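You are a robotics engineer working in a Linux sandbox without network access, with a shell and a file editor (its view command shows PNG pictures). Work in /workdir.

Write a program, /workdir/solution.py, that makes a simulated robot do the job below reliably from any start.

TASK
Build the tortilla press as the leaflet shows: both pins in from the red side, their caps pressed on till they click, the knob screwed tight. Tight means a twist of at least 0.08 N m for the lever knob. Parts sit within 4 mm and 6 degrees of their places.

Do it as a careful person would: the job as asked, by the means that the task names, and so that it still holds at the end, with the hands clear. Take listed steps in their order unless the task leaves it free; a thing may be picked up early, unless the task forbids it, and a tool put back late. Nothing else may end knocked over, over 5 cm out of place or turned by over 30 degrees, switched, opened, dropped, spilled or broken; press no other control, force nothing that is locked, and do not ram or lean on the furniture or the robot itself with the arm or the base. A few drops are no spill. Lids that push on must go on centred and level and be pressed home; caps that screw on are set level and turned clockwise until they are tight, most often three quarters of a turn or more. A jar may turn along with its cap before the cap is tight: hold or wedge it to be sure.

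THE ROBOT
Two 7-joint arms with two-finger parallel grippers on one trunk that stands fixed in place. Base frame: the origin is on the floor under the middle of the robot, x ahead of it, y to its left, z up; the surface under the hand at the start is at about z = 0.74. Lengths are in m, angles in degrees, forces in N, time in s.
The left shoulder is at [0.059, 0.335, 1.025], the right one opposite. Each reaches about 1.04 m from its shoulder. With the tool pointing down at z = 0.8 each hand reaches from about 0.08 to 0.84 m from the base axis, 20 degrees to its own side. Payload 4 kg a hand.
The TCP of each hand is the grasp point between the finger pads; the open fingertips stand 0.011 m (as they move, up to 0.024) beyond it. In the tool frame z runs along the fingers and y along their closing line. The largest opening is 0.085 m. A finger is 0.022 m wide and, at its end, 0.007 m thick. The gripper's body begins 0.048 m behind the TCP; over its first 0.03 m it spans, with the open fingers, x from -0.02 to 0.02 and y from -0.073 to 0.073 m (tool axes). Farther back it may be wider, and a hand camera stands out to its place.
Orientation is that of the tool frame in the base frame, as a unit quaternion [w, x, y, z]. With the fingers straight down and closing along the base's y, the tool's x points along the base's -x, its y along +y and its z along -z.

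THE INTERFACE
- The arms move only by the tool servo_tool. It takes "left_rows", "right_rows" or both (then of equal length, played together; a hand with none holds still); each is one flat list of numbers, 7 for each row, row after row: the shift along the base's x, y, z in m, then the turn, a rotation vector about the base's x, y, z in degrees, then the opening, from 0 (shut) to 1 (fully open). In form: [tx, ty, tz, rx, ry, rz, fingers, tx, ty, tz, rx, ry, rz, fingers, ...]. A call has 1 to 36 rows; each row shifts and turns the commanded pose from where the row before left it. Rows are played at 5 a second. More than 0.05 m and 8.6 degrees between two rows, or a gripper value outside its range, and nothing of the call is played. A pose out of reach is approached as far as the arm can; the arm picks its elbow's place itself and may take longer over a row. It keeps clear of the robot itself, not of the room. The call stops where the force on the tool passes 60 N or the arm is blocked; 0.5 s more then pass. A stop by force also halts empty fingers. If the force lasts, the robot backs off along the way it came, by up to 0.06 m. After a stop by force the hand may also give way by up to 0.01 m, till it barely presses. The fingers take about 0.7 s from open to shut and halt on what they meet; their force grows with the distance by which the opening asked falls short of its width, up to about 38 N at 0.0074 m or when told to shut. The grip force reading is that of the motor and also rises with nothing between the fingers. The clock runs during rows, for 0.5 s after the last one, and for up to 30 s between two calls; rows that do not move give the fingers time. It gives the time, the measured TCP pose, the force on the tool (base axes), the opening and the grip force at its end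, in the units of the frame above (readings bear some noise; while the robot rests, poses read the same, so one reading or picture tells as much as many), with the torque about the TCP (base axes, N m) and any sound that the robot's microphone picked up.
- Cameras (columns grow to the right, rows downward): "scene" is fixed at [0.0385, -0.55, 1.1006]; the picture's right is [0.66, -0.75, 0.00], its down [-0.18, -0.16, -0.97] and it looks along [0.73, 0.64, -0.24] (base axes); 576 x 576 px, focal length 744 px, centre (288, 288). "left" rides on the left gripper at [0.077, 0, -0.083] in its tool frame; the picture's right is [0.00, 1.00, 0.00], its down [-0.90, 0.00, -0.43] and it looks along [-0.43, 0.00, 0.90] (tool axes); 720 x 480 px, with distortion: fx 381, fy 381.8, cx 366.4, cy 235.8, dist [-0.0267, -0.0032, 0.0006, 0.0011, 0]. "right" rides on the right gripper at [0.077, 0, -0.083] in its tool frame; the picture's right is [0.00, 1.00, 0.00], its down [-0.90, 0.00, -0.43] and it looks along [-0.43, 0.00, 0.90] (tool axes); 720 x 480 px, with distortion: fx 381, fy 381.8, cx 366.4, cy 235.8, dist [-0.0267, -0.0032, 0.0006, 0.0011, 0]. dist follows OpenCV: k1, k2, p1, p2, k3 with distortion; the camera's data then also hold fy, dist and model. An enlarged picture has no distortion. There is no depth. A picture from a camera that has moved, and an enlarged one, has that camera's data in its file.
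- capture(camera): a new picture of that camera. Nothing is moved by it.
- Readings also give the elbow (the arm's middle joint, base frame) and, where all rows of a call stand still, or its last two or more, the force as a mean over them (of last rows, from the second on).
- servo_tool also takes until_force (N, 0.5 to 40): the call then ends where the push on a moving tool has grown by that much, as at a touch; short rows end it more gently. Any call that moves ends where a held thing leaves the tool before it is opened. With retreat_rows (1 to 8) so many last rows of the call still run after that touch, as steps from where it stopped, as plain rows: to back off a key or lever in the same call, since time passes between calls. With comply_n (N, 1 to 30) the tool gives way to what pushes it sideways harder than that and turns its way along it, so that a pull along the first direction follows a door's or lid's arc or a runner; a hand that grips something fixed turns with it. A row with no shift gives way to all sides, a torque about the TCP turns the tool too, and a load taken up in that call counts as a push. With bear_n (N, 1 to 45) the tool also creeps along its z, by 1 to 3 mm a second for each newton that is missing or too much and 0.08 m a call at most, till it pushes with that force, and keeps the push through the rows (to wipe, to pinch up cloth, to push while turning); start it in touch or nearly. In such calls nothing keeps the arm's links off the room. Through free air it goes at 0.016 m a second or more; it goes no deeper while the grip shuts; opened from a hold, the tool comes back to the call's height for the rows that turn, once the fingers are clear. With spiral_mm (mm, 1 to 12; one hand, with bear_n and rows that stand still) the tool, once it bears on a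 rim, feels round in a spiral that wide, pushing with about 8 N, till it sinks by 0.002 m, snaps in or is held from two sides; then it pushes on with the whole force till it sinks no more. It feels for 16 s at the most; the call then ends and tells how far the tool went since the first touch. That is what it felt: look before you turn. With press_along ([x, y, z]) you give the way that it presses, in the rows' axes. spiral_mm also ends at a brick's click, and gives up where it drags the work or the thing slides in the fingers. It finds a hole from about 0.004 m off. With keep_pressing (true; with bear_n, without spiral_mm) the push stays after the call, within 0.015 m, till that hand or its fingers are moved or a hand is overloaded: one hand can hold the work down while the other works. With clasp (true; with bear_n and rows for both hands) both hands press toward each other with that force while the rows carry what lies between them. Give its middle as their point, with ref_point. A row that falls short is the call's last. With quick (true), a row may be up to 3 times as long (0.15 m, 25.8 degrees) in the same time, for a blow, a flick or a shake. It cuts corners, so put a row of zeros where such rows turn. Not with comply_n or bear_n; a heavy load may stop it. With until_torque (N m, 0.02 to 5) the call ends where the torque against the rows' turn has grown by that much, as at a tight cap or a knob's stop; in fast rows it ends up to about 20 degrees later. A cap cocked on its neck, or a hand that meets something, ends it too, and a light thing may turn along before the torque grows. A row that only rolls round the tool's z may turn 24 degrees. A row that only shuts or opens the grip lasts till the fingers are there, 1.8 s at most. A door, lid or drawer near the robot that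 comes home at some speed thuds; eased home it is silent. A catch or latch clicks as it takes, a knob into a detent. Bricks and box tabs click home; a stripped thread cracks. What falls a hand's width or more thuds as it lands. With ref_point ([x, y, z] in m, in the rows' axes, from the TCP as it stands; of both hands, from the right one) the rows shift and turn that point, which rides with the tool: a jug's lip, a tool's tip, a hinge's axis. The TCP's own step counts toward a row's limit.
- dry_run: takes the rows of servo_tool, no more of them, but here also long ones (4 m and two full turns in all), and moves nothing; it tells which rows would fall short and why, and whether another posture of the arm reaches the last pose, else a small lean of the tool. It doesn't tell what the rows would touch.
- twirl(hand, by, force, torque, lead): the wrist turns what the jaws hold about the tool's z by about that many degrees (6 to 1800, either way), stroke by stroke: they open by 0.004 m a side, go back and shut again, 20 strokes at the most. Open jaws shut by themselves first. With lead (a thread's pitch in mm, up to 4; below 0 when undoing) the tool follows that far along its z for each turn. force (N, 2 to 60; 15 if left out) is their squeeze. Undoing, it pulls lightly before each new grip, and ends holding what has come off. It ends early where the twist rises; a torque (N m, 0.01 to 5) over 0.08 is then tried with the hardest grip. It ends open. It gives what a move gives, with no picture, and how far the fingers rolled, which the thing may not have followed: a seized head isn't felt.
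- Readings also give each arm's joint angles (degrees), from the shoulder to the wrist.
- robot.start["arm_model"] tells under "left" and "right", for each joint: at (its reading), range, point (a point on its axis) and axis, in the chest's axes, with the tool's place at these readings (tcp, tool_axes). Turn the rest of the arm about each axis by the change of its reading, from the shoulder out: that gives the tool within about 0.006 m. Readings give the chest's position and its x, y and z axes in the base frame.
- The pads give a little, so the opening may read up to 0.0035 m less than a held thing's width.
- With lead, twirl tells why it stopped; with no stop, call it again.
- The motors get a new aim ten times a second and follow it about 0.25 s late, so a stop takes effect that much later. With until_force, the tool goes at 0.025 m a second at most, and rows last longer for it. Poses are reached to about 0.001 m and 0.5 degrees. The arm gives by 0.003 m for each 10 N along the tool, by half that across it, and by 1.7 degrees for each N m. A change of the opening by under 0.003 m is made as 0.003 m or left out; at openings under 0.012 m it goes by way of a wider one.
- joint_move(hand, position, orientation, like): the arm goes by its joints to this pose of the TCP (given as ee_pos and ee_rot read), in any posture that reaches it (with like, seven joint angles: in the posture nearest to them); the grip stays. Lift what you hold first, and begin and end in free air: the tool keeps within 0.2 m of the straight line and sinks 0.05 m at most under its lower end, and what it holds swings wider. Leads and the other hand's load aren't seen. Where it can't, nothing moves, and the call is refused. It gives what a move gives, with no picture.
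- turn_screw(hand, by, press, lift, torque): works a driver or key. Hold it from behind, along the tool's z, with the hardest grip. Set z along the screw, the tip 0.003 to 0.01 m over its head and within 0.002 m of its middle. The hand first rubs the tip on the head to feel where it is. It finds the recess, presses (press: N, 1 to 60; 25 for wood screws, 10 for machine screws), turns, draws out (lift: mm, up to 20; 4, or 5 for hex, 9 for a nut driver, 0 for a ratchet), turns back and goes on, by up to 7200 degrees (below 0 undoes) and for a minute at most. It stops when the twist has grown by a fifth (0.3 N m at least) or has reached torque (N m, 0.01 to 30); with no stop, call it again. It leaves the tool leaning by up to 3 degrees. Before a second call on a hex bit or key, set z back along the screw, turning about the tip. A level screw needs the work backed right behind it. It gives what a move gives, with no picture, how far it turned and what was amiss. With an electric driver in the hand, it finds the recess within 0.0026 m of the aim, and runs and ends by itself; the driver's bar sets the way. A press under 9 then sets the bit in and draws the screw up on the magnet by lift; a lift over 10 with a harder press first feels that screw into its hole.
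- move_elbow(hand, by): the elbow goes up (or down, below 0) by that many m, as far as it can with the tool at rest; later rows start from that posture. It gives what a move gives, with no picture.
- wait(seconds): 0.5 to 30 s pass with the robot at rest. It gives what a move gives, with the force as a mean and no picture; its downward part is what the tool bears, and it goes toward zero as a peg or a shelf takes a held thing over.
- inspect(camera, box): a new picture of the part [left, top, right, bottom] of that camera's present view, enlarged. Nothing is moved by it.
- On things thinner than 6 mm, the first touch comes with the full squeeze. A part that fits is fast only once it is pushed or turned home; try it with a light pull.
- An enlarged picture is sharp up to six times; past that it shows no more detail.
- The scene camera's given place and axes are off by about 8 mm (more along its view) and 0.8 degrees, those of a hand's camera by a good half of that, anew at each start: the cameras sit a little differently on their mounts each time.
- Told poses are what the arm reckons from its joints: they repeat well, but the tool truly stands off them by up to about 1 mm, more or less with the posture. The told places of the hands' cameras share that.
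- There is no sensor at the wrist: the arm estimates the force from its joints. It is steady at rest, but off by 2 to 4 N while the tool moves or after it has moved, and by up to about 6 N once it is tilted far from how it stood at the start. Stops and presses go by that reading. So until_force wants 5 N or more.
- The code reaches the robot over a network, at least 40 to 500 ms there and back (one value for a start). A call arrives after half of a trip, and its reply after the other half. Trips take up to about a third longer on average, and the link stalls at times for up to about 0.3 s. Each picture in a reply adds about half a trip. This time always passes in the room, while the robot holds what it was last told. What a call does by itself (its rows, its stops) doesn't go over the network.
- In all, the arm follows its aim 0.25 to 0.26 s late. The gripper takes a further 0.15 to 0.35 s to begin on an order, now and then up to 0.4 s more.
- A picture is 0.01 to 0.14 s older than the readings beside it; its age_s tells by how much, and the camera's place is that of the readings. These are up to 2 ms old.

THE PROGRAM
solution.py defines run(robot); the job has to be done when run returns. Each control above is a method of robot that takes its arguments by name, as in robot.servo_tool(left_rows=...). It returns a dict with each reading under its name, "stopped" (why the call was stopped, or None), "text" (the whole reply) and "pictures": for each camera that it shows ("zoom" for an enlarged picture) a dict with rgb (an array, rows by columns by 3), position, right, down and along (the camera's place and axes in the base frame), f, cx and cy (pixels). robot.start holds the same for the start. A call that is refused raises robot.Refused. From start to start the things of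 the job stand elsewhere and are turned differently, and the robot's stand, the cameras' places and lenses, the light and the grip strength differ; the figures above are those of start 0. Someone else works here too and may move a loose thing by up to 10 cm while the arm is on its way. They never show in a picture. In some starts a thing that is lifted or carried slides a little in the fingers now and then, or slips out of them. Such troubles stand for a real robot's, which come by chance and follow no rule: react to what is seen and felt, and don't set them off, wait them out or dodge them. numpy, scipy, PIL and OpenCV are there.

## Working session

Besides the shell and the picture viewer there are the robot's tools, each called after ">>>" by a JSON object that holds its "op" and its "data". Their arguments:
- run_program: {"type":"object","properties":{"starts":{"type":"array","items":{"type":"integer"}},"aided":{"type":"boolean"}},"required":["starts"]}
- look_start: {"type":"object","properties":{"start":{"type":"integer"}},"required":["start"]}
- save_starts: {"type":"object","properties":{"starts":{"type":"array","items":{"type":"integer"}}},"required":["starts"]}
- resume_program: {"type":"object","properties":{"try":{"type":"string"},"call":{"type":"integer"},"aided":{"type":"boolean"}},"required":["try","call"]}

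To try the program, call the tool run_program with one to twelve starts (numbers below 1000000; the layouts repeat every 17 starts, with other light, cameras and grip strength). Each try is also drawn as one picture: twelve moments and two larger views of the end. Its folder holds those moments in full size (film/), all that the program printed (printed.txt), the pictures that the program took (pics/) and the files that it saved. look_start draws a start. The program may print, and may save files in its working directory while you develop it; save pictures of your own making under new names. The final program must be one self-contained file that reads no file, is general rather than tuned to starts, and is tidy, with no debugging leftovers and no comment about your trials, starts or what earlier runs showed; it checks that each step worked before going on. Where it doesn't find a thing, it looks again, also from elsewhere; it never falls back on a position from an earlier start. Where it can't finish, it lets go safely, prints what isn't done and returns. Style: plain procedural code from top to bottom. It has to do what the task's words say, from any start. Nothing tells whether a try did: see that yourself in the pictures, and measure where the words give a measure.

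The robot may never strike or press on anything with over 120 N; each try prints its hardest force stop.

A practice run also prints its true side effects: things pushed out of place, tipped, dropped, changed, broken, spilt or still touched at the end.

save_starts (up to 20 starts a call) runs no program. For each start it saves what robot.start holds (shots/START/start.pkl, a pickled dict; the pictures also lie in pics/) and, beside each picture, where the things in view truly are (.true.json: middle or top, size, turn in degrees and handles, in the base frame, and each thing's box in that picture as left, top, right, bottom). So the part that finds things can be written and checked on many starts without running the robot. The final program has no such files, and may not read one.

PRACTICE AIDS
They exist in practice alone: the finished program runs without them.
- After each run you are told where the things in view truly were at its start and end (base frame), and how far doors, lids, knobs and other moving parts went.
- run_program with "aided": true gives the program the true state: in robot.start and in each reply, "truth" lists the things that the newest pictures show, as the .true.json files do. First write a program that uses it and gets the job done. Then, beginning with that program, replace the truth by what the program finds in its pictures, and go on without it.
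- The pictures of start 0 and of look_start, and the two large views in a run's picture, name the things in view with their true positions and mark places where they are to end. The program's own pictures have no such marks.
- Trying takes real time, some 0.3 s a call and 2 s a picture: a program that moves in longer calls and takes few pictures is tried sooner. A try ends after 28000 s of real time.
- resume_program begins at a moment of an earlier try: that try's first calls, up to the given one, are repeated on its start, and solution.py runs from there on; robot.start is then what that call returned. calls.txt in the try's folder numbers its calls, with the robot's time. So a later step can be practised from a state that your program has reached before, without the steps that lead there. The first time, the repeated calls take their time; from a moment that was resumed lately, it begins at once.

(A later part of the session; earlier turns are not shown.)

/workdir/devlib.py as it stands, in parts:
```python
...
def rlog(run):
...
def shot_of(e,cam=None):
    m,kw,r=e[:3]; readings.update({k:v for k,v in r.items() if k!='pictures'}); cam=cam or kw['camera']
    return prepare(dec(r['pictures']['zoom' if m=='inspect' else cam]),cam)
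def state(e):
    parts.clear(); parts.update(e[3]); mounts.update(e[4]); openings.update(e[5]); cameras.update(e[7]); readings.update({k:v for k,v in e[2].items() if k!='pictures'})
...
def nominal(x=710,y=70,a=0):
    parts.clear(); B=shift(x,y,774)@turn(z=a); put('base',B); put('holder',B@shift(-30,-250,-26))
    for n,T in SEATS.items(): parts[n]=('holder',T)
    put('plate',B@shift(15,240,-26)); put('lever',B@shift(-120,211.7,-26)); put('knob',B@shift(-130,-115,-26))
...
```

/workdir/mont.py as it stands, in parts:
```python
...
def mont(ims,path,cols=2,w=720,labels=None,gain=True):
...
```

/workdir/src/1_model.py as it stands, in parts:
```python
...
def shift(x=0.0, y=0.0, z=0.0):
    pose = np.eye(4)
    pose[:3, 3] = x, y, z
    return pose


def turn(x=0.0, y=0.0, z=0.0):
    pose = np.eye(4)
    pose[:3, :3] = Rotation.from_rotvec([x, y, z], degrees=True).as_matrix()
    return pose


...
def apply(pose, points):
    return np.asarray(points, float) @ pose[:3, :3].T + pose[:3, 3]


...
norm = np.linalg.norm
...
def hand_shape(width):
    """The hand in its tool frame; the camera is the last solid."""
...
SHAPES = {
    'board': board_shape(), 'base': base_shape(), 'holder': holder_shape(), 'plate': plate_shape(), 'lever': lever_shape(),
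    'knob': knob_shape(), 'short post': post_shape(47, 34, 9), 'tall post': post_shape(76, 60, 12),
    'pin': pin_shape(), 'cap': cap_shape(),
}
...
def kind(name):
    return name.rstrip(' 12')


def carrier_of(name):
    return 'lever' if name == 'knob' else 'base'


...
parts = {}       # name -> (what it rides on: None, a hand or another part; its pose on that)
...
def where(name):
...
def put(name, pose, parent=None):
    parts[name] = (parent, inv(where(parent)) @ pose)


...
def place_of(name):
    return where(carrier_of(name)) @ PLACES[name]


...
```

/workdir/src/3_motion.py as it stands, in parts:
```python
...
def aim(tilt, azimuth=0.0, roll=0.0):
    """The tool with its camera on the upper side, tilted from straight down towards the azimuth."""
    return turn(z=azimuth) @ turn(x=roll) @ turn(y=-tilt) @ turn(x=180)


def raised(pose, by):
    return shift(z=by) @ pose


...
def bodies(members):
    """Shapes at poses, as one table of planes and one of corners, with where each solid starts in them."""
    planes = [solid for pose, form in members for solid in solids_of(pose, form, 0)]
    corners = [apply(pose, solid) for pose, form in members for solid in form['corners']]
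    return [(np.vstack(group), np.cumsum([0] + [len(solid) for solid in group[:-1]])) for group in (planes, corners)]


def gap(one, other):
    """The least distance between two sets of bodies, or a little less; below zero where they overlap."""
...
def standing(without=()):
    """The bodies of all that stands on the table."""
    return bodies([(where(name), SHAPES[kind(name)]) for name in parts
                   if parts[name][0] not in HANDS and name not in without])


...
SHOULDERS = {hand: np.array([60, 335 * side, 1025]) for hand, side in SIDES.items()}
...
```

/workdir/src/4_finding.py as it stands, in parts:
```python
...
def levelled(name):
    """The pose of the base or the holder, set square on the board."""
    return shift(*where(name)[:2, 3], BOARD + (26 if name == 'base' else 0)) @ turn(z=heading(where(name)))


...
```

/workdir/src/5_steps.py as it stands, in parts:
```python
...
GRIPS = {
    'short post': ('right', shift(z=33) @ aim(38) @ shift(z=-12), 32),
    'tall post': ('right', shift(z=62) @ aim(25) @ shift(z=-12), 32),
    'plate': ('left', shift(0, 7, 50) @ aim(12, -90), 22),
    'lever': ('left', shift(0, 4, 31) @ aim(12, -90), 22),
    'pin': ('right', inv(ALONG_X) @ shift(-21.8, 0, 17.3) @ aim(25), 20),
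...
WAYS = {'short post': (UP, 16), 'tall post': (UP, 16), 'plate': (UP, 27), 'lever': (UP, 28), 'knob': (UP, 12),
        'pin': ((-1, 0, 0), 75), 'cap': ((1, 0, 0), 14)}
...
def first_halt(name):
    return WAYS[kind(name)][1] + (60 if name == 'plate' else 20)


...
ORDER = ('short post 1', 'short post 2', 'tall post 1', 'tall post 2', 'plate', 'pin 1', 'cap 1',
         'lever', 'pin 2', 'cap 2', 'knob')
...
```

```bash
cd /workdir && cat src/5_steps.py dev.py devlib.py ed.py v.py build.sh mont.py; ls runs
```

```text
# ---------------------------------------------------------------- the steps

# For each kind of part: the hand that sets it, the tool's pose on it and its width between the pads.
GRIPS = {
    'short post': ('right', shift(z=33) @ aim(38) @ shift(z=-12), 32),
    'tall post': ('right', shift(z=62) @ aim(25) @ shift(z=-12), 32),
    'plate': ('left', shift(0, 7, 50) @ aim(12, -90), 22),
    'lever': ('left', shift(0, 4, 31) @ aim(12, -90), 22),
    'pin': ('right', inv(ALONG_X) @ shift(-21.8, 0, 17.3) @ aim(25), 20),
    'cap': ('right', inv(ALONG_X) @ shift(10.6, 0, 20.8) @ aim(20), 20),
    'knob': ('left', shift(z=36) @ aim(0, -45), 31),
}
# For each kind: the way it comes from, in the base's axes, and how far out it first meets the press.
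WAYS = {'short post': (UP, 16), 'tall post': (UP, 16), 'plate': (UP, 27), 'lever': (UP, 28), 'knob': (UP, 12),
        'pin': ((-1, 0, 0), 75), 'cap': ((1, 0, 0), 14)}
# From which sides the other hand watches, the best first.
WATCH = {'short post': (60, 40, 80), 'tall post': (60, 40, 80), 'plate': (55, 35, 75), 'lever': (45, 25, 65),
         'pin': (60, 75, 45), 'cap': (80, 70, 90), 'knob': (50, 30, 70)}


def feel(robot, hand, goal, limit=7):
    """Go gently to a pose until something is in the way; how far it still is."""
    left = norm(difference(tool(hand), goal)[:3])
    for _ in range(4):
        before, stopped = left, go(robot, hand, goal, stride=5, until_force=limit)['stopped']
        left = norm(difference(tool(hand), goal)[:3])
        if not stopped or before - left < 1.5:
            break
    return left


def take(robot, name):
    """Grip a part, looking at it on the way down and again before the fingers close."""
    hand, grip, size = GRIPS[kind(name)]
    for _ in range(5):
        openings[hand] = size + 20
        arrive(robot, hand, raised(where(name) @ grip, 50))
        if not still_there([look(robot, hand, corners_of(name, margin=25))], name):
            find_again(robot, hand, name)
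            continue
        go(robot, hand, raised(where(name) @ grip, 38))
        blocked = feel(robot, hand, where(name) @ grip) > 3
        if blocked or not still_there([look(robot, hand)], name) or miss(hand, where(name) @ grip) > 5:
            continue
        if miss(hand, where(name) @ grip) > 1.5:
            go(robot, hand, where(name) @ grip)
        open_to(robot, hand, 0)
        if -2.5 < width(hand) - size < 1.2:
            put(name, tool(hand) @ inv(grip), hand)
            return
        open_to(robot, hand, size + 20)
    raise Trouble(f'the {name} cannot be gripped')


def goal_for(name, out=0.0):
    """The tool pose that has a held part this far out of its place; the plate keeps off the short posts."""
    offset = np.array(WAYS[kind(name)][0], float) * out + (0, -5 if name == 'plate' and out > 5 else 0, 0)
    roll = turn(z=25 if name == 'cap 1' else 0)
    return shift(*where('base')[:3, :3] @ offset) @ place_of(name) @ roll @ inv(parts[name][1])


def first_halt(name):
    return WAYS[kind(name)][1] + (60 if name == 'plate' else 20)


def region(name):
    """The stretch of the press where a part goes in."""
    return np.vstack([corners_of(name, place_of(name), 22), corners_of(name, margin=8)])


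def watch(robot, name, skip=0):
    """Send the free hand to where it sees a part go in."""
    hand = GRIPS[kind(name)][0]
    observer = other_hand(hand)
    keep_clear = [goal_for(name, out) for out in (first_halt(name), 0)] if load(hand) else []
    poses = list(viewpoints(observer, region(name).mean(axis=0), WATCH[kind(name)], keep_clear))
    if not poses:
        raise Trouble(f'there is no place from which to watch the {name}')
    openings[observer] = 85
    if miss(observer, poses[skip % len(poses)]) > 12:
        travel(robot, observer, poses[skip % len(poses)])


def measure(robot, name, whole=False):
    """Measure a held part against the press, with both cameras and from another side if need be."""
    hand = parts[name][0]
    observer = other_hand(hand)
    for attempt in range(4):
        if attempt:
            watch(robot, name, attempt)
        if (whole or attempt) and not measure_base([look(robot, observer)]):
            continue
        shots = [look(robot, eye, region(name)) for eye in (hand, observer)]
        if measure_base(shots[1:]) and measure_held(shots, name):
            fit(shots, {**with_riders('base', [3, 3, 1.2, 0.15, 0.15, 1]), name: held_leeway(name)})
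            return
    raise Trouble(f'the {name} is not seen against the press')


def line_up(robot, name, side):
    """Bring a held part just before its place, measuring it at two halts on the way."""
    hand, mouth = parts[name][0], WAYS[kind(name)][1]
    if miss(hand, goal_for(name, first_halt(name))) > 4:
        arrive(robot, hand, goal_for(name, first_halt(name)))
    watch(robot, name, side)
    measure(robot, name, whole=True)
    for _ in range(3):
        route = [goal_for(name, out) for out in (first_halt(name) - 4, mouth + 10)]
        check(play(robot, {hand: steps_along(hand, route, stride=10)}, rest=1))
        measure(robot, name)
        if miss(hand, goal_for(name, mouth + 10)) < 3:
            break
    go(robot, hand, goal_for(name, mouth + 3.5))


def set_down(robot, name):
    """Lower a post, the plate or the lever into its place; whether it got there."""
    hand = parts[name][0]
    return all(feel(robot, hand, goal_for(name, out)) < 3 for out in ((8, 4, -1) if name == 'plate' else (-1,)))


def push_pin(robot, name):
    """Push a pin through in stages, watching that it gains on the press; whether it got there."""
    hand = parts[name][0]
    for out in (62, 47, 23, 1):
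        for _ in range(2):
            feel(robot, hand, goal_for(name, out), limit=9)
            measure_base([look(robot, other_hand(hand), region(name))])
            if miss(hand, goal_for(name, out)) < 2.5:
                break
        else:
            return False
    return True


def press_cap(robot, name):
    """Back the pin's head with the left fingertips and press the cap on; whether it clicked."""
    pin = name.replace('cap', 'pin')
    axis = where('base')[:3, 0]
    backing = place_of(pin) @ inv(ALONG_X) @ shift(-14) @ aim(68) @ shift(-9, 0, -24)
    openings['left'] = 0
    arrive(robot, 'left', shift(*-14 * axis) @ backing)
    feel(robot, 'left', shift(*-1.0 * axis) @ backing)
    lines = {hand: tool(hand) for hand in HANDS}
    rest = {hand: force(hand) for hand in HANDS}
    asked = {hand: np.zeros(6) for hand in HANDS}
    clicked = False
    for _ in range(45):
        steps = {hand: difference(tool(hand), lines[hand]) for hand in HANDS}
        steps['right'][:3] -= axis * (axis @ steps['right'][:3] + 2)
        reply = play(robot, {hand: [steps[hand]] for hand in HANDS})
        for hand in HANDS:
            asked[hand] += steps[hand]
        clicked = 'snap' in reply['text'] or 'click' in reply['text']
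        if clicked or reply['stopped'] or axis @ (force('right') - rest['right']) > 36:
            break
        if axis @ difference(goal_for(name), tool('right'))[:3] < -6:
            break
    strain = {hand: asked[hand] - difference(lines[hand], tool(hand)) for hand in HANDS}
    if not reply['stopped']:
        play(robot, {hand: [-strain[hand] / 6] * 6 for hand in HANDS})
    go(robot, 'left', shift(*-25 * axis) @ tool('left'))
    return clicked


def screw_knob(robot, name):
    """Set the knob on the stud and turn it tight; whether the twist rose."""
    hand = parts[name][0]
    feel(robot, hand, goal_for(name), limit=6)
    put(name, where(name), 'lever')
    for _ in range(4):
        reply = heed(robot.twirl(hand=hand, by=720, force=20, torque=0.15, lead=1))
        if reply['stopped']:
            return True
    return False


def let_go(robot, name):
    hand, _, size = GRIPS[kind(name)]
    put(name, where(name), carrier_of(name))
    open_to(robot, hand, size + 16)
    go(robot, hand, raised(tool(hand) @ shift(z=-12), 35), stride=15)


def inspect_place(robot, name):
    """Measure how a part that was let go sits on the press."""
    hand = GRIPS[kind(name)][0]
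    for attempt in range(3):
        if attempt:
            watch(robot, name, attempt)
        shots = [look(robot, eye, region(name)) for eye in (hand, other_hand(hand)) if openings[eye]]
        if measure_base(shots) and still_there(shots, name, 1.5, 1.5):
            return
    raise Trouble(f'the {name} is not seen on the press')


def hole_offset(name):
    """How far the hole of the plate or the lever lies from the line of its pin, in the base's axes."""
    hole = apply(inv(PLACES[name]) @ PLACES['pin 1' if name == 'plate' else 'pin 2'], (0, 0, 30))
    return apply(inv(where('base')) @ where(name), hole) - apply(PLACES[name], hole)


def trim(robot, name):
    """Slide the plate or the lever along until its hole is in line with those of the posts."""
    hand = GRIPS[name][0]
    for _ in range(3):
        offset = hole_offset(name)[1]
        if abs(offset) < 1:
            return
        take(robot, name)
        go(robot, hand, shift(*-offset * where('base')[:3, 1]) @ asked(hand), rest=1)
        let_go(robot, name)
        inspect_place(robot, name)


def mount(robot, name):
    """Take a part, set it in its place and see that it sits there."""
    insert = {'pin': push_pin, 'cap': press_cap, 'knob': screw_knob}.get(kind(name), set_down)
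    take(robot, name)
    hand = parts[name][0]
    go(robot, hand, raised(tool(hand), 24), stride=8)
    for attempt in range(5):
        line_up(robot, name, attempt // 2)
        if insert(robot, name):
            break
        go(robot, hand, goal_for(name, first_halt(name)), stride=8)
    else:
        raise Trouble(f'the {name} does not go in')
    let_go(robot, name)
    inspect_place(robot, name)
    if name in ('plate', 'lever'):
        trim(robot, name)
    if apart(name, where(name), place_of(name)) > 3.5:
        raise Trouble(f'the {name} is not in its place')


ORDER = ('short post 1', 'short post 2', 'tall post 1', 'tall post 2', 'plate', 'pin 1', 'cap 1',
         'lever', 'pin 2', 'cap 2', 'knob')


def run(robot):
    survey(robot)
    for name in ORDER:
        mount(robot, name)
    for hand in HANDS:
        park(robot, hand)


# ======== development wrapper
import pickle as _pk, time as _tm
_logf = open('dev.txt', 'w')
def dlog(*a): print(*a, file=_logf, flush=True)
class Rec:
    def __init__(s, robot):
        s.r = robot; s.start = robot.start; s.Refused = robot.Refused; s.f = open('log.pkl', 'wb'); s.n = 0
        s.dump('start', {}, robot.start)
    def dump(s, m, kw, rep):
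        r = dict(rep); r['pictures'] = {k: {**p, 'rgb': cv2.imencode('.jpg', p['rgb'], [1, 97, cv2.IMWRITE_JPEG_SAMPLING_FACTOR, cv2.IMWRITE_JPEG_SAMPLING_FACTOR_444])[1]} for k, p in rep.get('pictures', {}).items()}
        _pk.dump((m, kw, r, dict(parts), dict(mounts), dict(openings), s.n, dict(cameras)), s.f); s.f.flush()
    def __getattr__(s, m):
        def call(**kw):
            try: rep = getattr(s.r, m)(**kw)
            except s.Refused as e: dlog('  REFUSED', m, str(e)[:200]); raise
            s.n += 1; s.dump(m, kw, rep)
            ex = [l for l in rep['text'].split('\n') if not l.startswith(('left_', 'right_', 'clock', 'chest', 'left joints', 'right joints'))]
            if m in ('servo_tool', 'twirl', 'joint_move'):
                hs = [h for h in HANDS if h + '_rows' in kw or kw.get('hand') == h]
                dlog(f'  [{s.n}] {rep["clock"]:.0f}s', *[f'{h[0]} {np.round(np.array(rep[h+"_ee_pos"])*1000,1).tolist()} F{rep[h+"_contact_force"]} w{rep[h+"_grip_width"]*1000:.1f}' + (f' q{np.round(rep[h+"_joint angles"]).astype(int).tolist()}' if m == 'joint_move' or len(kw.get(h + '_rows', ())) > 70 else '') for h in hs], *[e[:150] for e in ex])
            else: dlog(f'  [{s.n}] {m} {kw.get("camera","")}')
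            return rep
        return call
def pp(T): return np.round(T[:3,3],1).tolist()+np.round(turn_of(T),1).tolist()
def _wrap(fn, show):
    f = globals()[fn]
    def g(*a, **k):
        r = f(*a, **k); show(r, *a, **k); return r
    globals()[fn] = g
def _rel(n):
    p, T = parts[n]
    if p in HANDS: return 'inhand', pp(GRIPS[kind(n)][1] @ T)
    if p in ('base', 'lever'): return 'off', pp(inv(PLACES[n]) @ T)
    return 'at', pp(where(n))
_wrap('settle', lambda r, shots, n, *a, **k: dlog('    settle', n, round(r, 2), *_rel(n)))
_wrap('feel', lambda r, *a, **k: dlog('    feel left', round(r, 1)))
_wrap('measure', lambda r, robot, n, **k: dlog('    joint', n, *_rel(n), 'base', pp(where('base'))))
_wrap('hole_offset', lambda r, n: dlog('    hole', np.round(r, 1)))
_mount = mount
def mount(robot, name):
    dlog('== mount', name, 'after call', robot.n); _mount(robot, name)
_run = run
def run(robot):
    robot = Rec(robot)
    try:
        if 'RESUME' in globals(): resumed(robot)
        else: _run(robot)
    except Exception:
        import traceback; dlog(traceback.format_exc()); print(traceback.format_exc()[-70:])
        if 'Dropped' in traceback.format_exc():
            for h in HANDS: openings[h] = 85
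            for h in HANDS: go(robot, h, raised(tool(h), 60))
            for h in HANDS: park(robot, h)
            for _ in overviews(robot): pass
def restore(robot, d, n):
    L = []
    with open(f'/workdir/runs/{d}/log.pkl', 'rb') as f:
        while True:
            try: L.append(_pk.load(f))
            except EOFError: break
    e = [e for e in L if e[6] == n + 1][0]
    parts.update(e[3]); mounts.update(e[4]); openings.update([e for e in L if e[6] == n][0][5]); cameras.update(e[7]); robot.n = n
    for x in L:
        if x[6] <= n: readings.update({k: v for k, v in x[2].items() if k != 'pictures'})
    heed(robot.wait(seconds=0.5))
import pickle,glob,time,json,sys
for _f in sorted(glob.glob('/workdir/src/[0-9]_*.py')): exec(compile(open(_f).read(),_f,'exec'))
from mont import mont
_prepare=prepare
def prepare(pic,hand):
    s=_prepare(pic,hand); s['rgb']=undist(pic); return s
def undist(p):
    if p.get('dist') is None: return p['rgb']
    K=np.array([[p['f'],0,p['cx']-.5],[0,p['fy'],p['cy']-.5],[0,0,1]]); return cv2.undistort(p['rgb'],K,np.array(p['dist'],float))
def rlog(run):
    d=glob.glob(f'/workdir/runs/{run}*')[0]; out=[]
    with open(d+'/log.pkl','rb') as f:
        while True:
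            try: out.append(pickle.load(f))
            except EOFError: break
    R={}
    for e in out:
        R.update({k:v for k,v in e[2].items() if k.startswith(('left_','right_','clock'))}); e[2].update(R)
    return out
def dec(p): return {**p,'rgb':cv2.imdecode(p['rgb'],1)}
def shot_of(e,cam=None):
    m,kw,r=e[:3]; readings.update({k:v for k,v in r.items() if k!='pictures'}); cam=cam or kw['camera']
    return prepare(dec(r['pictures']['zoom' if m=='inspect' else cam]),cam)
def state(e):
    parts.clear(); parts.update(e[3]); mounts.update(e[4]); openings.update(e[5]); cameras.update(e[7]); readings.update({k:v for k,v in e[2].items() if k!='pictures'})
def init_cams(L):
    for hand in HANDS:
        s=shot_of(L[0],hand); mounts[hand]=np.eye(4)
        cameras[hand]={'hand':hand,'lens':s['lens'],'size':s['size'],'jitter':np.eye(4),'told':inv(tool(hand))@s['told']}
def draw(s,names=None,hands=False):
    im=s['rgb']; im=np.clip(255*(im/np.percentile(im,99.5))**.8,0,255).astype(np.uint8)
    sol=screens(s,{n:where(n) for n in parts})
    for n in names or parts:
        P,D,sp,c=samples(s,n,where(n),sol)
        for u in project(s,P)[0]:
            if abs(u).max()<3000: cv2.circle(im,(int(round(u[0])),int(round(u[1]))),1,(0,0,255),-1)
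    if hands:
        for h,(T,f) in s['hands'].items():
            for c in f['corners']:
                u,z=project(s,apply(T,c))
                if z.min()>10: cv2.polylines(im,[cv2.convexHull(u.astype(np.int32))],True,(0,255,0),1)
    return im
def pp(T): return np.round(T[:3,3],1).tolist()+np.round(turn_of(T),1).tolist()
def nominal(x=710,y=70,a=0):
    parts.clear(); B=shift(x,y,774)@turn(z=a); put('base',B); put('holder',B@shift(-30,-250,-26))
    for n,T in SEATS.items(): parts[n]=('holder',T)
    put('plate',B@shift(15,240,-26)); put('lever',B@shift(-120,211.7,-26)); put('knob',B@shift(-130,-115,-26))
def crop(s,point,half=40,z=6,names=None):
    u=project(s,np.array(point,float))[0].astype(int); o=np.maximum(u-half,0)
    im=s['rgb'][o[1]:o[1]+2*half,o[0]:o[0]+2*half]
    if min(im.shape[:2])<5: return np.zeros((2*half*z,2*half*z,3),np.uint8)
    im=np.clip(255*(im/max(np.percentile(im,99.5),1))**.8,0,255).astype(np.uint8)
    im=cv2.resize(im,None,fx=z,fy=z,interpolation=cv2.INTER_CUBIC); sol=screens(s,{n:where(n) for n in parts})
    for n in names or parts:
        for q in (project(s,samples(s,n,where(n),sol)[0])[0]-o+.5)*z:
            if abs(q).max()<5000: cv2.circle(im,(int(q[0]),int(q[1])),2,(0,0,255),-1)
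    return im
def sub(f,*pairs):
    f='/workdir/'+f; s=open(f).read()
    for a,b in pairs:
        assert a in s,(f,a)
        s=s.replace(a,b)
    open(f,'w').write(s)
def cut(f,a,b,new):
    f='/workdir/'+f; s=open(f).read(); i=s.index(a); j=s.index(b,i) if b else len(s); open(f,'w').write(s[:i]+new+s[j:])
"""v.py run n1 n2 ... : pictures at these calls with the model as it stood after being processed"""
from devlib import *
L=rlog(sys.argv[1]); by={e[6]:i for i,e in enumerate(L)}; ims=[]
for n in sys.argv[2:]:
    i=by[int(n)]; j=i+1
    while j<len(L)-1 and L[j][0] in('capture','inspect'): j+=1
    state(L[min(j,len(L)-1)]); s=shot_of(L[i]); ims.append(draw(s))
mont(ims,'pics/m0.png',cols=2,w=720,gain=False,labels=sys.argv[2:])
cd /workdir; cat src/[0-9]_*.py > solution.py; for f in "$@"; do cat $f >> solution.py; done; python -m py_compile solution.py
import numpy as np,cv2
def mont(ims,path,cols=2,w=720,labels=None,gain=True):
    hs=[]
    out=[]
    for i,im in enumerate(ims):
        im=np.ascontiguousarray(im)
        if gain:
            im=np.clip(255*(im/max(np.percentile(im,99.5),1))**0.8,0,255).astype(np.uint8)
        im=cv2.resize(im,(w,int(im.shape[0]*w/im.shape[1])),interpolation=cv2.INTER_AREA)
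        if labels: cv2.putText(im,str(labels[i]),(5,18),0,0.55,(255,255,255),1)
        out.append(im)
    h=max(o.shape[0] for o in out); rows=(len(out)+cols-1)//cols
    W=np.zeros((rows*h,cols*w,3),np.uint8)
    for i,o in enumerate(out): W[(i//cols)*h:(i//cols)*h+o.shape[0],(i%cols)*w:(i%cols+1)*w]=o
    cv2.imwrite(path,W[:,:,::-1])
002_start1
003_start1
004_start1
005_start1
006_start1
007_start1
008_start1
009_start1
010_start1
011_start0
011_start2
011_start3
011_start4
011_start5
011_start6
011_start7
011_start8
012_start2
013_start2
014_start2
015_start2
015_start3
016_start2
016_start3
017_start2
017_start3
018_start2
019_start0
019_start1
019_start2
019_start4
019_start5
019_start6
019_start7
019_start8
```

```bash
cd /workdir && ls runs/019_start1 runs/019_start1/film runs/019_start7; tail -40 runs/019_start1/dev.txt | cut -c1-220; tail -30 runs/019_start7/dev.txt | cut -c1-220; ls start0 start0/pics shots | head -60
```

```text
runs/019_start1:
calls.txt
dev.txt
film
film.png
log.pkl
pics
printed.txt
solution.py

runs/019_start1/film:
00_0s.png
01_14s.png
02_42s.png
03_59s.png
04_95s.png
05_107s.png
06_131s.png
07_150s.png
08_180s.png
09_201s.png
10_242s.png
11_256s.png

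runs/019_start7:
calls.txt
dev.txt
film
film.png
log.pkl
pics
printed.txt
solution.py
          ~~~~^^^^^^^
  File "solution.py", line 1261, in run
    mount(robot, name)
    ~~~~~^^^^^^^^^^^^^
  File "solution.py", line 1306, in mount
    dlog('== mount', name, 'after call', robot.n); _mount(robot, name)
                                                   ~~~~~~^^^^^^^^^^^^^
  File "solution.py", line 1240, in mount
    line_up(robot, name, attempt // 2)
    ~~~~~~~^^^^^^^^^^^^^^^^^^^^^^^^^^^
  File "solution.py", line 1121, in line_up
    arrive(robot, hand, goal_for(name, first_halt(name)))
    ~~~~~~^^^^^^^^^^^^^^^^^^^^^^^^^^^^^^^^^^^^^^^^^^^^^^^
  File "solution.py", line 804, in arrive
    travel(robot, hand, goal)
    ~~~~~~^^^^^^^^^^^^^^^^^^^
  File "solution.py", line 789, in travel
    check(play(robot, {hand: steps_along(hand, route, 30 if load(hand) else 45)}, rest=1))
          ~~~~^^^^^^^^^^^^^^^^^^^^^^^^^^^^^^^^^^^^^^^^^^^^^^^^^^^^^^^^^^^^^^^^^^^^^^^^^^^
  File "solution.py", line 693, in play
    reply = heed(robot.servo_tool(**options))
  File "solution.py", line 674, in heed
    raise Dropped(f'the {name} slipped out of the {hand} hand')
<run_path>.Dropped: the tall post 2 slipped out of the right hand

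  [111] 229s l [656.0, 101.6, 929.0] F[1.7, 2.8, 0.6] w85.3
  [112] 230s r [704.0, -67.5, 1013.1] F[-0.2, 0.0, -0.7] w81.6
  [113] 232s l [655.2, 101.4, 1000.1] F[0.3, 1.5, 1.3] w85.3
  [114] 236s l [420.2, 500.2, 1000.7] F[-0.5, 2.4, -1.4] w85.3 q[-52, 1, -12, 123, -32, 36, 63]
  [115] 238s l [419.3, 499.6, 999.2] F[0.7, 1.7, -1.5] w85.3
  [116] 242s r [420.2, -500.9, 999.9] F[-0.2, 0.4, 0.8] w84.7 q[-15, 0, 25, 124, -33, 36, 63]
  [117] 246s l [606.8, 218.8, 981.4] F[-0.1, 0.7, 0.6] w85.3 q[17, 22, 3, 98, 8, 37, -20] r [606.8, -160.5, 980.9] F[0.0, -0.2, -0.1] w84.7 q[35, 24, 18, 95, 2, 38, -21]
  [118] capture left
  [119] capture right
  [120] 250s l [491.5, 278.6, 942.1] F[0.6, -0.8, -0.6] w85.3 r [491.5, -220.3, 942.6] F[0.5, -1.1, -0.2] w84.7
  [121] capture left
  [122] capture right
  [123] 254s l [666.5, 189.4, 981.3] F[-0.2, 1.8, -0.2] w85.3 r [667.2, -130.7, 981.2] F[0.2, 0.5, -0.4] w84.7
  [124] capture left
  [125] capture right
    dlog('== mount', name, 'after call', robot.n); _mount(robot, name)
                                                   ~~~~~~^^^^^^^^^^^^^
  File "solution.py", line 1238, in mount
    go(robot, hand, raised(tool(hand), 24), stride=8)
    ~~^^^^^^^^^^^^^^^^^^^^^^^^^^^^^^^^^^^^^^^^^^^^^^^
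  File "solution.py", line 712, in go
    return play(robot, {hand: steps_along(hand, [goal], stride)}, rest, **options)
  File "solution.py", line 693, in play
    reply = heed(robot.servo_tool(**options))
  File "solution.py", line 674, in heed
    raise Dropped(f'the {name} slipped out of the {hand} hand')
<run_path>.Dropped: the lever slipped out of the left hand

  [239] 391s l [591.3, 284.6, 865.2] F[-1.3, -0.5, -0.4] w84.7
  [240] 392s r [747.3, 153.4, 933.0] F[-1.7, -0.9, -0.2] w85.3
  [241] 394s l [590.8, 284.6, 1000.7] F[-0.8, 0.2, -0.3] w84.7
  [242] 398s l [420.0, 499.9, 1000.3] F[-0.5, -0.1, -0.1] w84.7 q[-52, 1, -13, 123, -32, 36, 63]
  [243] 399s l [420.2, 499.6, 1000.0] F[-0.6, 0.0, -0.1] w84.7
  [244] 400s r [747.3, 153.0, 999.9] F[-1.0, 1.2, 0.7] w85.3
  [245] 406s r [420.4, -500.1, 1000.1] F[-1.5, 1.6, -0.5] w85.3 q[-45, 1, -5, 123, -33, 36, 63]
  [246] 408s r [419.3, -500.0, 999.8] F[-1.3, 1.8, -0.4] w85.3
  [247] 411s l [607.3, 219.4, 981.6] F[-1.1, 0.0, 0.2] w84.7 q[18, 22, 5, 98, 7, 37, -19] r [607.5, -160.1, 979.4] F[-1.2, 0.5, -1.2] w85.3 q[24, 24, 2, 94, 13, 39, -30]
  [248] capture left
  [249] capture right
  [250] 415s l [491.6, 279.0, 942.6] F[0.3, 0.8, -0.1] w84.7 r [492.0, -221.5, 941.8] F[-1.4, -0.7, -0.6] w85.3
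  [251] capture left
  [252] capture right
  [253] 418s l [667.3, 188.8, 981.4] F[-0.8, -0.1, -0.8] w84.7 r [667.4, -131.6, 980.2] F[-0.9, 1.3, 0.1] w85.3
  [254] capture left
  [255] capture right
shots:
0
1
10
11
12
13
14
15
16
2
3
4
5
6
7
8
9

start0:
pics

start0/pics:
000_left.json
000_left.png
000_right.json
000_right.png
000_scene.json
000_scene.png
```

View /workdir/start0/pics/000_scene.png

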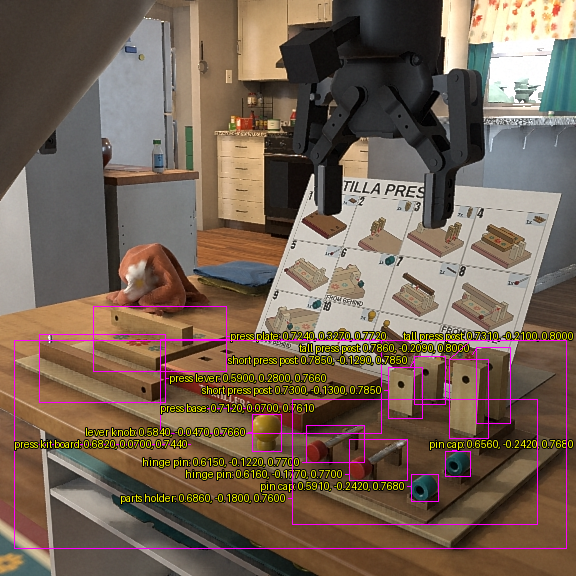

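```bash
cd /workdir && python - <<'E'
from devlib import *
ims=[]
for run,ns in (('019_start1',(118,119,122)),('019_start7',(248,249,251))):
    L=rlog(run); by={e[6]:e for e in L}
    for n in ns:
        state(by[n]); ims.append(shot_of(by[n])['rgb'])
mont(ims,'pics/m0.png',cols=3,w=640)
E
sed -n 1,400p runs/019_start1/dev.txt | grep -n -A22 "== mount tall post 2" | cut -c1-220; grep -A16 "== mount lever" runs/019_start7/dev.txt | cut -c1-220
```

```text
175:== mount tall post 2 after call 102
176-  [103] 215s r [776.2, -210.7, 892.4] F[-0.9, 0.6, -0.1] w51.7
177-  [104] inspect right
178-    settle holder 0.97 at [680.7, -181.5, 747.7, 0.0, 0.0, 0.0]
179-    settle tall post 2 0.97 at [780.9, -211.3, 769.8, -0.1, -0.3, -0.2]
180-  [105] 217s r [775.8, -211.5, 881.0] F[0.0, 0.5, 0.0] w51.7
181-  [106] 220s r [775.6, -211.4, 842.4] F[-0.8, 0.8, 0.1] w51.7
182-    feel left 0.4
183-  [107] capture right
184-    settle holder 0.97 at [680.9, -181.0, 747.9, -0.0, 0.0, -0.1]
185-    settle tall post 2 0.95 at [781.1, -210.9, 770.3, -0.0, -0.3, -0.2]
186-  [108] 223s r [775.4, -211.1, 842.7] F[-0.3, 0.5, -0.8] w32.0
187-  [109] 225s r [776.1, -211.2, 866.6] F[0.9, 1.3, -1.2] w32.0
188-  [110] 228s r [704.5, -67.4, 953.6] F[-0.2, -0.5, 0.3] w0.0 q[33, 42, 11, 69, 4, 47, -28] heard: thud stopped in row 10 (right hand): the held thing left the tool; the commanded pose is now the measured one
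189-Traceback (most recent call last):
190-  File "solution.py", line 1312, in run
191-    else: _run(robot)
192-          ~~~~^^^^^^^
193-  File "solution.py", line 1261, in run
194-    mount(robot, name)
195-    ~~~~~^^^^^^^^^^^^^
196-  File "solution.py", line 1306, in mount
197-    dlog('== mount', name, 'after call', robot.n); _mount(robot, name)
== mount lever after call 229
  [230] 373s l [614.1, 169.3, 898.8] F[-0.4, 0.3, 1.1] w42.0
  [231] 380s l [594.1, 284.5, 898.8] F[-1.4, -1.5, 0.0] w42.0 q[-32, 54, -62, 79, 37, 69, 62]
  [232] 381s l [593.4, 285.1, 828.4] F[-0.6, 0.1, -0.3] w42.0
  [233] capture left
    settle lever 1.0 at [591.0, 280.8, 747.8, 0.0, -0.0, -0.3]
  [234] 383s l [590.5, 285.2, 816.6] F[-0.6, 0.1, 0.6] w42.0
  [235] 385s l [591.0, 284.8, 779.2] F[-0.9, -0.4, 1.0] w42.0
    feel left 0.4
  [236] capture left
    settle lever 1.0 at [590.7, 280.8, 747.7, 0.0, -0.0, -0.2]
  [237] 387s l [591.0, 284.9, 779.7] F[-2.0, -0.3, 1.2] w22.0
  [238] 389s l [591.0, 284.8, 804.5] F[-2.5, 0.2, -0.8] w0.0 stopped in row 4 (left hand): the held thing left the tool; the commanded pose is now the measured one
Traceback (most recent call last):
  File "solution.py", line 1312, in run
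    else: _run(robot)
          ~~~~^^^^^^^
```

View /workdir/pics/m0.png

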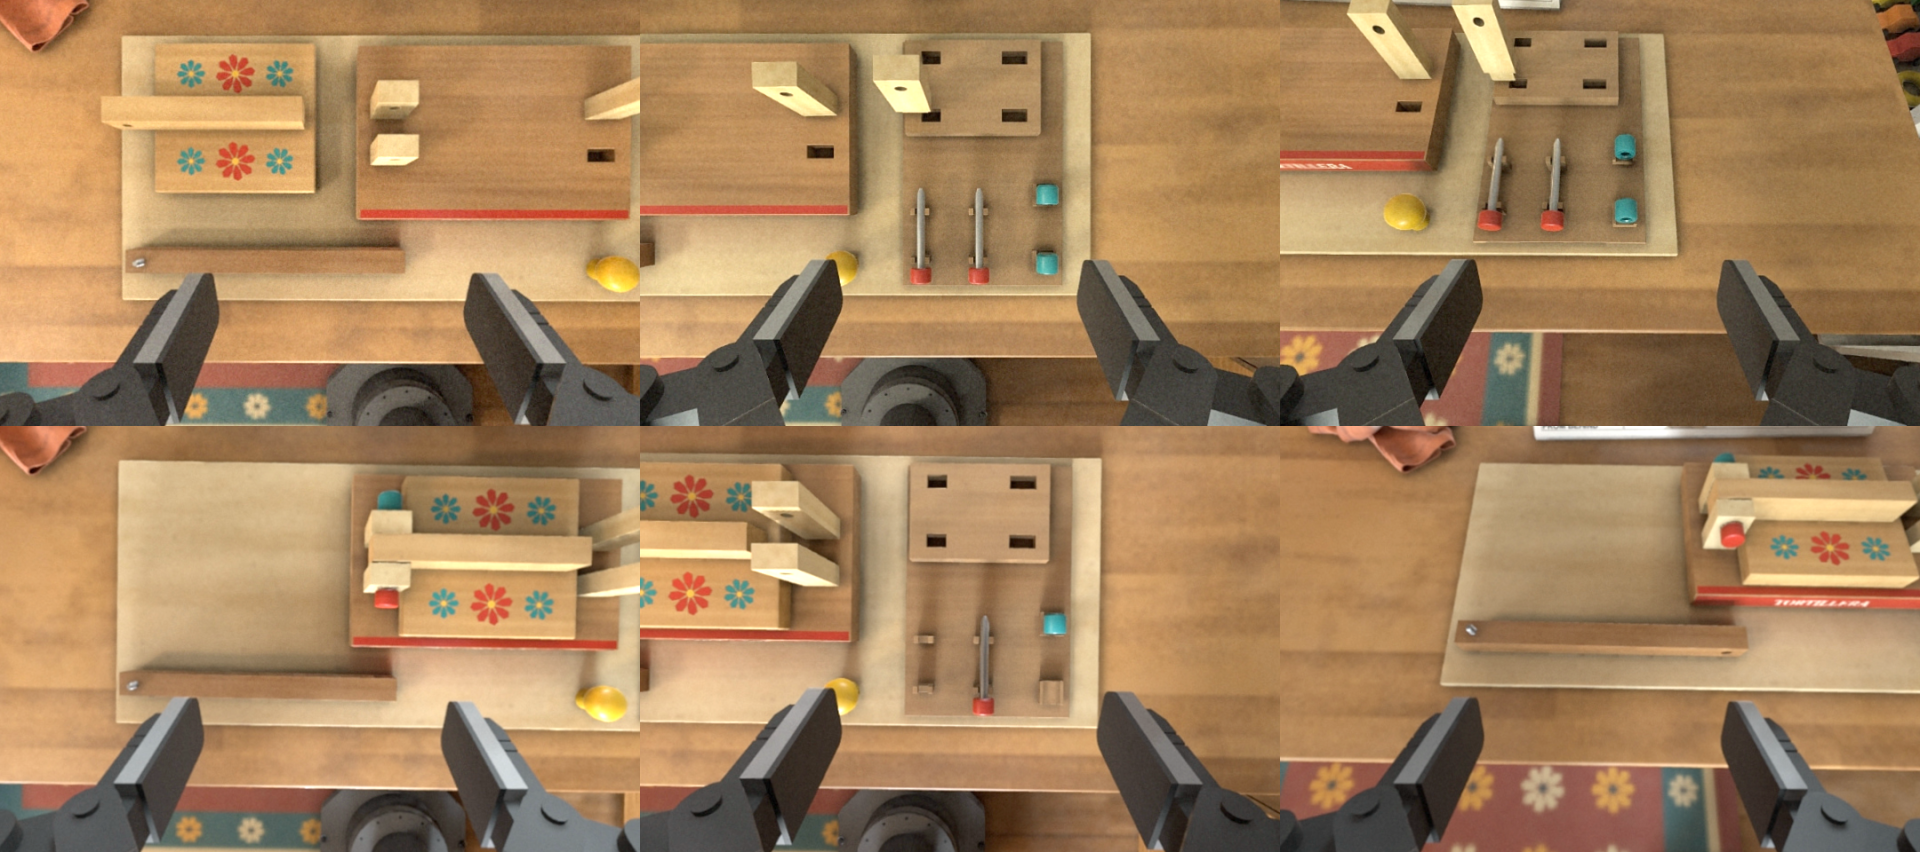

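```bash
cd /workdir && cp -r src src_019 && cat > t_g.py <<'E'
from devlib import *
for base_xy in ((710,70),(719,34)):
  nominal(*base_xy); put('board',levelled('base')@shift(z=-26))
  for k in ('short','tall'):
    a,b=f'{k} post 1',f'{k} post 2'; parts[a],parts[b]=parts[b],parts[a]
  G=dict(GRIPS); G['lever']=('left',shift(0,-50,31)@aim(12,-90),22); G['knob']=('left',shift(z=31)@aim(0,-45),31)
  for name in ORDER:
    hand,grip,size=G[kind(name)]
    things=standing([name]); t=time.time()
    roll=turn(z=30 if name=='cap 1' else 0)
    pick=where(name)@grip; fin=place_of(name)@roll@grip
    out=shift(*np.array(WAYS[kind(name)][0],float)*first_halt(name))@fin
    g=[[round(gap(bodies([(p,hand_shape(size+s))]),things),1) for s in (0,10,14,20)] for p in (pick,fin,out)]
    own=round(gap(bodies([(pick,hand_shape(size+14))]),bodies([(where(name),SHAPES[kind(name)])])),1)
    r=[round(norm(apply(p,(0,0,-310))-SHOULDERS[hand])) for p in (pick,raised(pick,50),fin,out,raised(fin,50))]
    print(name,np.array(g).tolist(),own,r,round((time.time()-t)/13*1000,2))
    put(name,place_of(name),carrier_of(name))
E
python t_g.py; grep -h -A14 "twirl\|fingers rolled" runs/019_start6/dev.txt | cut -c1-260 | head -30; grep -n "snap\|click" runs/019_start*/dev.txt | cut -c1-250
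```

```text
short post 1 [[6.3, 4.4, 3.7, 2.5], [16.8, 17.6, 18.1, 19.0], [52.8, 48.0, 46.0, 43.0]] 7.0 [561, 567, 691, 694, 696] 1.57
short post 2 [[16.7, 12.5, 10.8, 8.1], [16.8, 17.6, 18.0, 18.7], [25.7, 26.8, 27.4, 28.5]] 7.0 [511, 516, 663, 666, 668] 1.07
tall post 1 [[16.8, 16.8, 16.8, 16.8], [46.5, 47.5, 48.0, 49.0], [82.5, 83.5, 84.0, 85.0]] 7.0 [605, 615, 625, 632, 635] 0.93
tall post 2 [[50.5, 51.5, 52.0, 53.0], [18.0, 18.4, 18.7, 19.1], [21.9, 23.0, 23.6, 24.7]] 7.0 [552, 563, 590, 597, 600] 0.91
plate [[24.2, 24.2, 24.6, 25.3], [24.2, 24.2, 24.6, 25.3], [76.0, 76.0, 76.0, 76.0]] 4.6 [671, 678, 684, 703, 694] 1.27
pin 1 [[4.7, 7.0, 9.0, 9.6], [1.7, 1.7, 1.7, 4.0], [31.0, 31.0, 31.1, 31.8]] 7.0 [427, 435, 691, 631, 699] 1.02
cap 1 [[2.5, 4.0, 6.0, 9.0], [-0.5, -3.0, -3.9, -4.8], [4.9, -0.1, -2.1, -3.9]] 7.0 [434, 443, 683, 712, 688] 0.48
lever [[5.2, 5.2, 5.6, 6.3], [5.2, 5.2, 7.0, 10.0], [36.0, 36.0, 36.4, 37.1]] 7.0 [534, 542, 703, 714, 714] 0.48
pin 2 [[4.7, 7.0, 9.0, 9.6], [1.7, 1.7, 1.7, 4.0], [42.2, 42.1, 42.3, 43.3]] 7.0 [402, 411, 569, 494, 581] 0.45
cap 2 [[2.5, 4.0, 6.0, 9.0], [0.8, 1.5, 1.5, 4.0], [24.2, 24.3, 24.3, 25.5]] 7.0 [497, 505, 672, 702, 683] 0.46
knob [[7.0, 8.0, 8.6, 9.6], [7.0, 8.0, 8.6, 9.6], [27.0, 28.0, 28.6, 29.6]] 6.7 [647, 654, 683, 691, 697] 0.92
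short post 1 [[6.3, 4.4, 3.7, 2.5], [16.8, 17.6, 18.1, 19.0], [52.8, 48.0, 46.0, 43.0]] 7.0 [558, 563, 672, 675, 676] 0.91
short post 2 [[16.7, 12.5, 10.8, 8.1], [16.8, 17.6, 18.0, 18.7], [25.7, 26.8, 27.4, 28.5]] 7.0 [506, 511, 642, 645, 647] 0.94
tall post 1 [[16.8, 16.8, 16.8, 16.8], [46.5, 47.5, 48.0, 49.0], [82.5, 83.5, 84.0, 85.0]] 7.0 [608, 618, 616, 623, 627] 0.92
tall post 2 [[50.5, 51.5, 52.0, 53.0], [18.0, 18.4, 18.7, 19.1], [21.9, 23.0, 23.6, 24.7]] 7.0 [554, 565, 580, 587, 591] 0.9
plate [[24.2, 24.2, 24.6, 25.3], [24.2, 24.2, 24.6, 25.3], [76.0, 76.0, 76.0, 76.0]] 4.6 [678, 686, 704, 721, 713] 0.9
pin 1 [[4.7, 7.0, 9.0, 9.6], [1.7, 1.7, 1.7, 4.0], [31.0, 31.0, 31.1, 31.8]] 7.0 [418, 426, 672, 608, 680] 0.46
cap 1 [[2.5, 4.0, 6.0, 9.0], [-0.5, -3.0, -3.9, -4.8], [4.9, -0.1, -2.1, -3.9]] 7.0 [436, 445, 673, 703, 679] 0.47
lever [[5.2, 5.2, 5.6, 6.3], [5.2, 5.2, 7.0, 10.0], [36.0, 36.0, 36.4, 37.1]] 7.0 [547, 555, 724, 734, 735] 0.48
pin 2 [[4.7, 7.0, 9.0, 9.6], [1.7, 1.7, 1.7, 4.0], [42.2, 42.1, 42.3, 43.3]] 7.0 [398, 407, 558, 480, 570] 0.44
cap 2 [[2.5, 4.0, 6.0, 9.0], [0.8, 1.5, 1.5, 4.0], [24.2, 24.3, 24.3, 25.5]] 7.0 [501, 508, 665, 695, 675] 0.46
knob [[7.0, 8.0, 8.6, 9.6], [7.0, 8.0, 8.6, 9.6], [27.0, 28.0, 28.6, 29.6]] 6.7 [676, 683, 700, 708, 713] 0.49
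  [363] 564s l [712.9, 200.1, 890.7] F[-1.5, -0.7, 1.2] w45.6 fingers rolled: 720.0 strokes: 6
  [364] 627s l [713.0, 199.8, 892.3] F[-0.4, 1.0, 2.2] w46.0 fingers rolled: 720.0 strokes: 6
  [365] 698s l [714.2, 199.8, 895.1] F[-0.5, 0.7, 0.2] w46.7 fingers rolled: 683.0 strokes: 7 stopped: the twist at the wrist rose to the torque asked for
  [366] 699s l [714.2, 199.8, 895.0] F[-0.4, 0.8, 0.1] w46.7
  [367] 700s l [713.9, 199.4, 941.8] F[0.0, 0.3, 2.1] w46.7
  [368] inspect left
  [369] inspect right
    settle base 0.79 at [712.5, 68.2, 773.8, -0.0, 0.0, 0.0]
    settle base 0.79 at [712.4, 68.2, 773.8, -0.0, 0.0, -0.0]
    settle knob 0.61 off [-5.5, -2.9, 4.5, -0.4, 0.1, 3.9]
  [370] 702s r [620.8, 86.2, 927.7] F[-0.9, 1.6, 0.0] w85.1
  [371] 705s r [591.5, 123.4, 927.7] F[-2.4, 3.7, -0.1] w85.1 q[57, 48, 14, 114, -18, -53, -4]
  [372] 706s r [590.9, 122.2, 913.7] F[-2.5, 2.8, -1.3] w85.1
  [373] inspect left
  [374] inspect right
    settle base 0.78 at [712.2, 68.2, 773.7, -0.0, -0.0, -0.0]
    settle base 0.77 at [712.2, 68.2, 773.8, -0.0, -0.0, -0.0]
runs/019_start0/dev.txt:370:  [225] 347s l [639.7, 168.9, 808.8] F[-22.5, -1.0, -1.7] w0.0 r [750.0, 159.2, 828.7] F[24.8, 1.4, -1.1] w19.6 heard: snap
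runs/019_start2/dev.txt:363:  [218] 366s l [639.7, 167.1, 808.6] F[-11.8, 0.2, -2.0] w0.0 r [753.0, 158.4, 827.0] F[16.0, -1.2, 0.1] w20.1 heard: snap
runs/019_start2/dev.txt:519:  [317] 526s l [639.8, -28.0, 834.6] F[-11.1, 0.9, -0.3] w0.0 r [753.0, -28.1, 855.0] F[13.9, -0.4, 1.2] w20.1 heard: snap
runs/019_start4/dev.txt:390:  [237] 367s l [641.6, 167.6, 809.3] F[-25.0, -0.5, -0.2] w0.0 r [753.1, 158.3, 827.0] F[25.9, -0.9, -1.6] w19.6 heard: snap
runs/019_start5/dev.txt:371:  [223] 354s l [640.5, 131.9, 808.6] F[-18.1, -1.0, 0.6] w0.0 r [752.7, 123.3, 826.6] F[17.9, 1.2, -0.6] w20.0 heard: snap
runs/019_start5/dev.txt:530:  [325] 511s l [641.1, -62.8, 834.5] F[-20.5, -0.7, 5.6] w0.0 r [753.7, -64.1, 854.6] F[18.3, 0.7, -0.9] w20.0 heard: snap
runs/019_start6/dev.txt:385:  [232] 319s l [638.7, 168.2, 808.5] F[-23.0, 0.8, 4.4] w0.0 r [750.8, 158.5, 827.6] F[19.4, 0.4, 0.2] w20.1 heard: snap
runs/019_start6/dev.txt:544:  [334] 456s l [638.8, -28.6, 835.2] F[-17.9, 3.1, 0.9] w0.0 r [751.4, -28.0, 854.9] F[16.0, 0.4, 0.6] w20.1 heard: snap
runs/019_start7/dev.txt:369:  [224] 364s l [639.6, 168.2, 809.4] F[-20.9, 0.8, 3.9] w0.0 r [751.5, 158.0, 826.0] F[17.1, 0.5, -1.4] w19.7 heard: snap
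runs/019_start8/dev.txt:372:  [226] 325s l [639.7, 144.8, 809.3] F[-26.1, -2.6, 0.1] w0.0 r [751.5, 136.0, 826.8] F[21.8, -0.8, 0.6] w19.6 heard: snap
runs/019_start8/dev.txt:554:  [345] 482s l [640.2, -51.2, 834.9] F[-33.1, -1.2, -4.7] w0.0 r [751.1, -50.8, 852.7] F[33.3, -1.7, 8.2] w20.0 heard: snap
```

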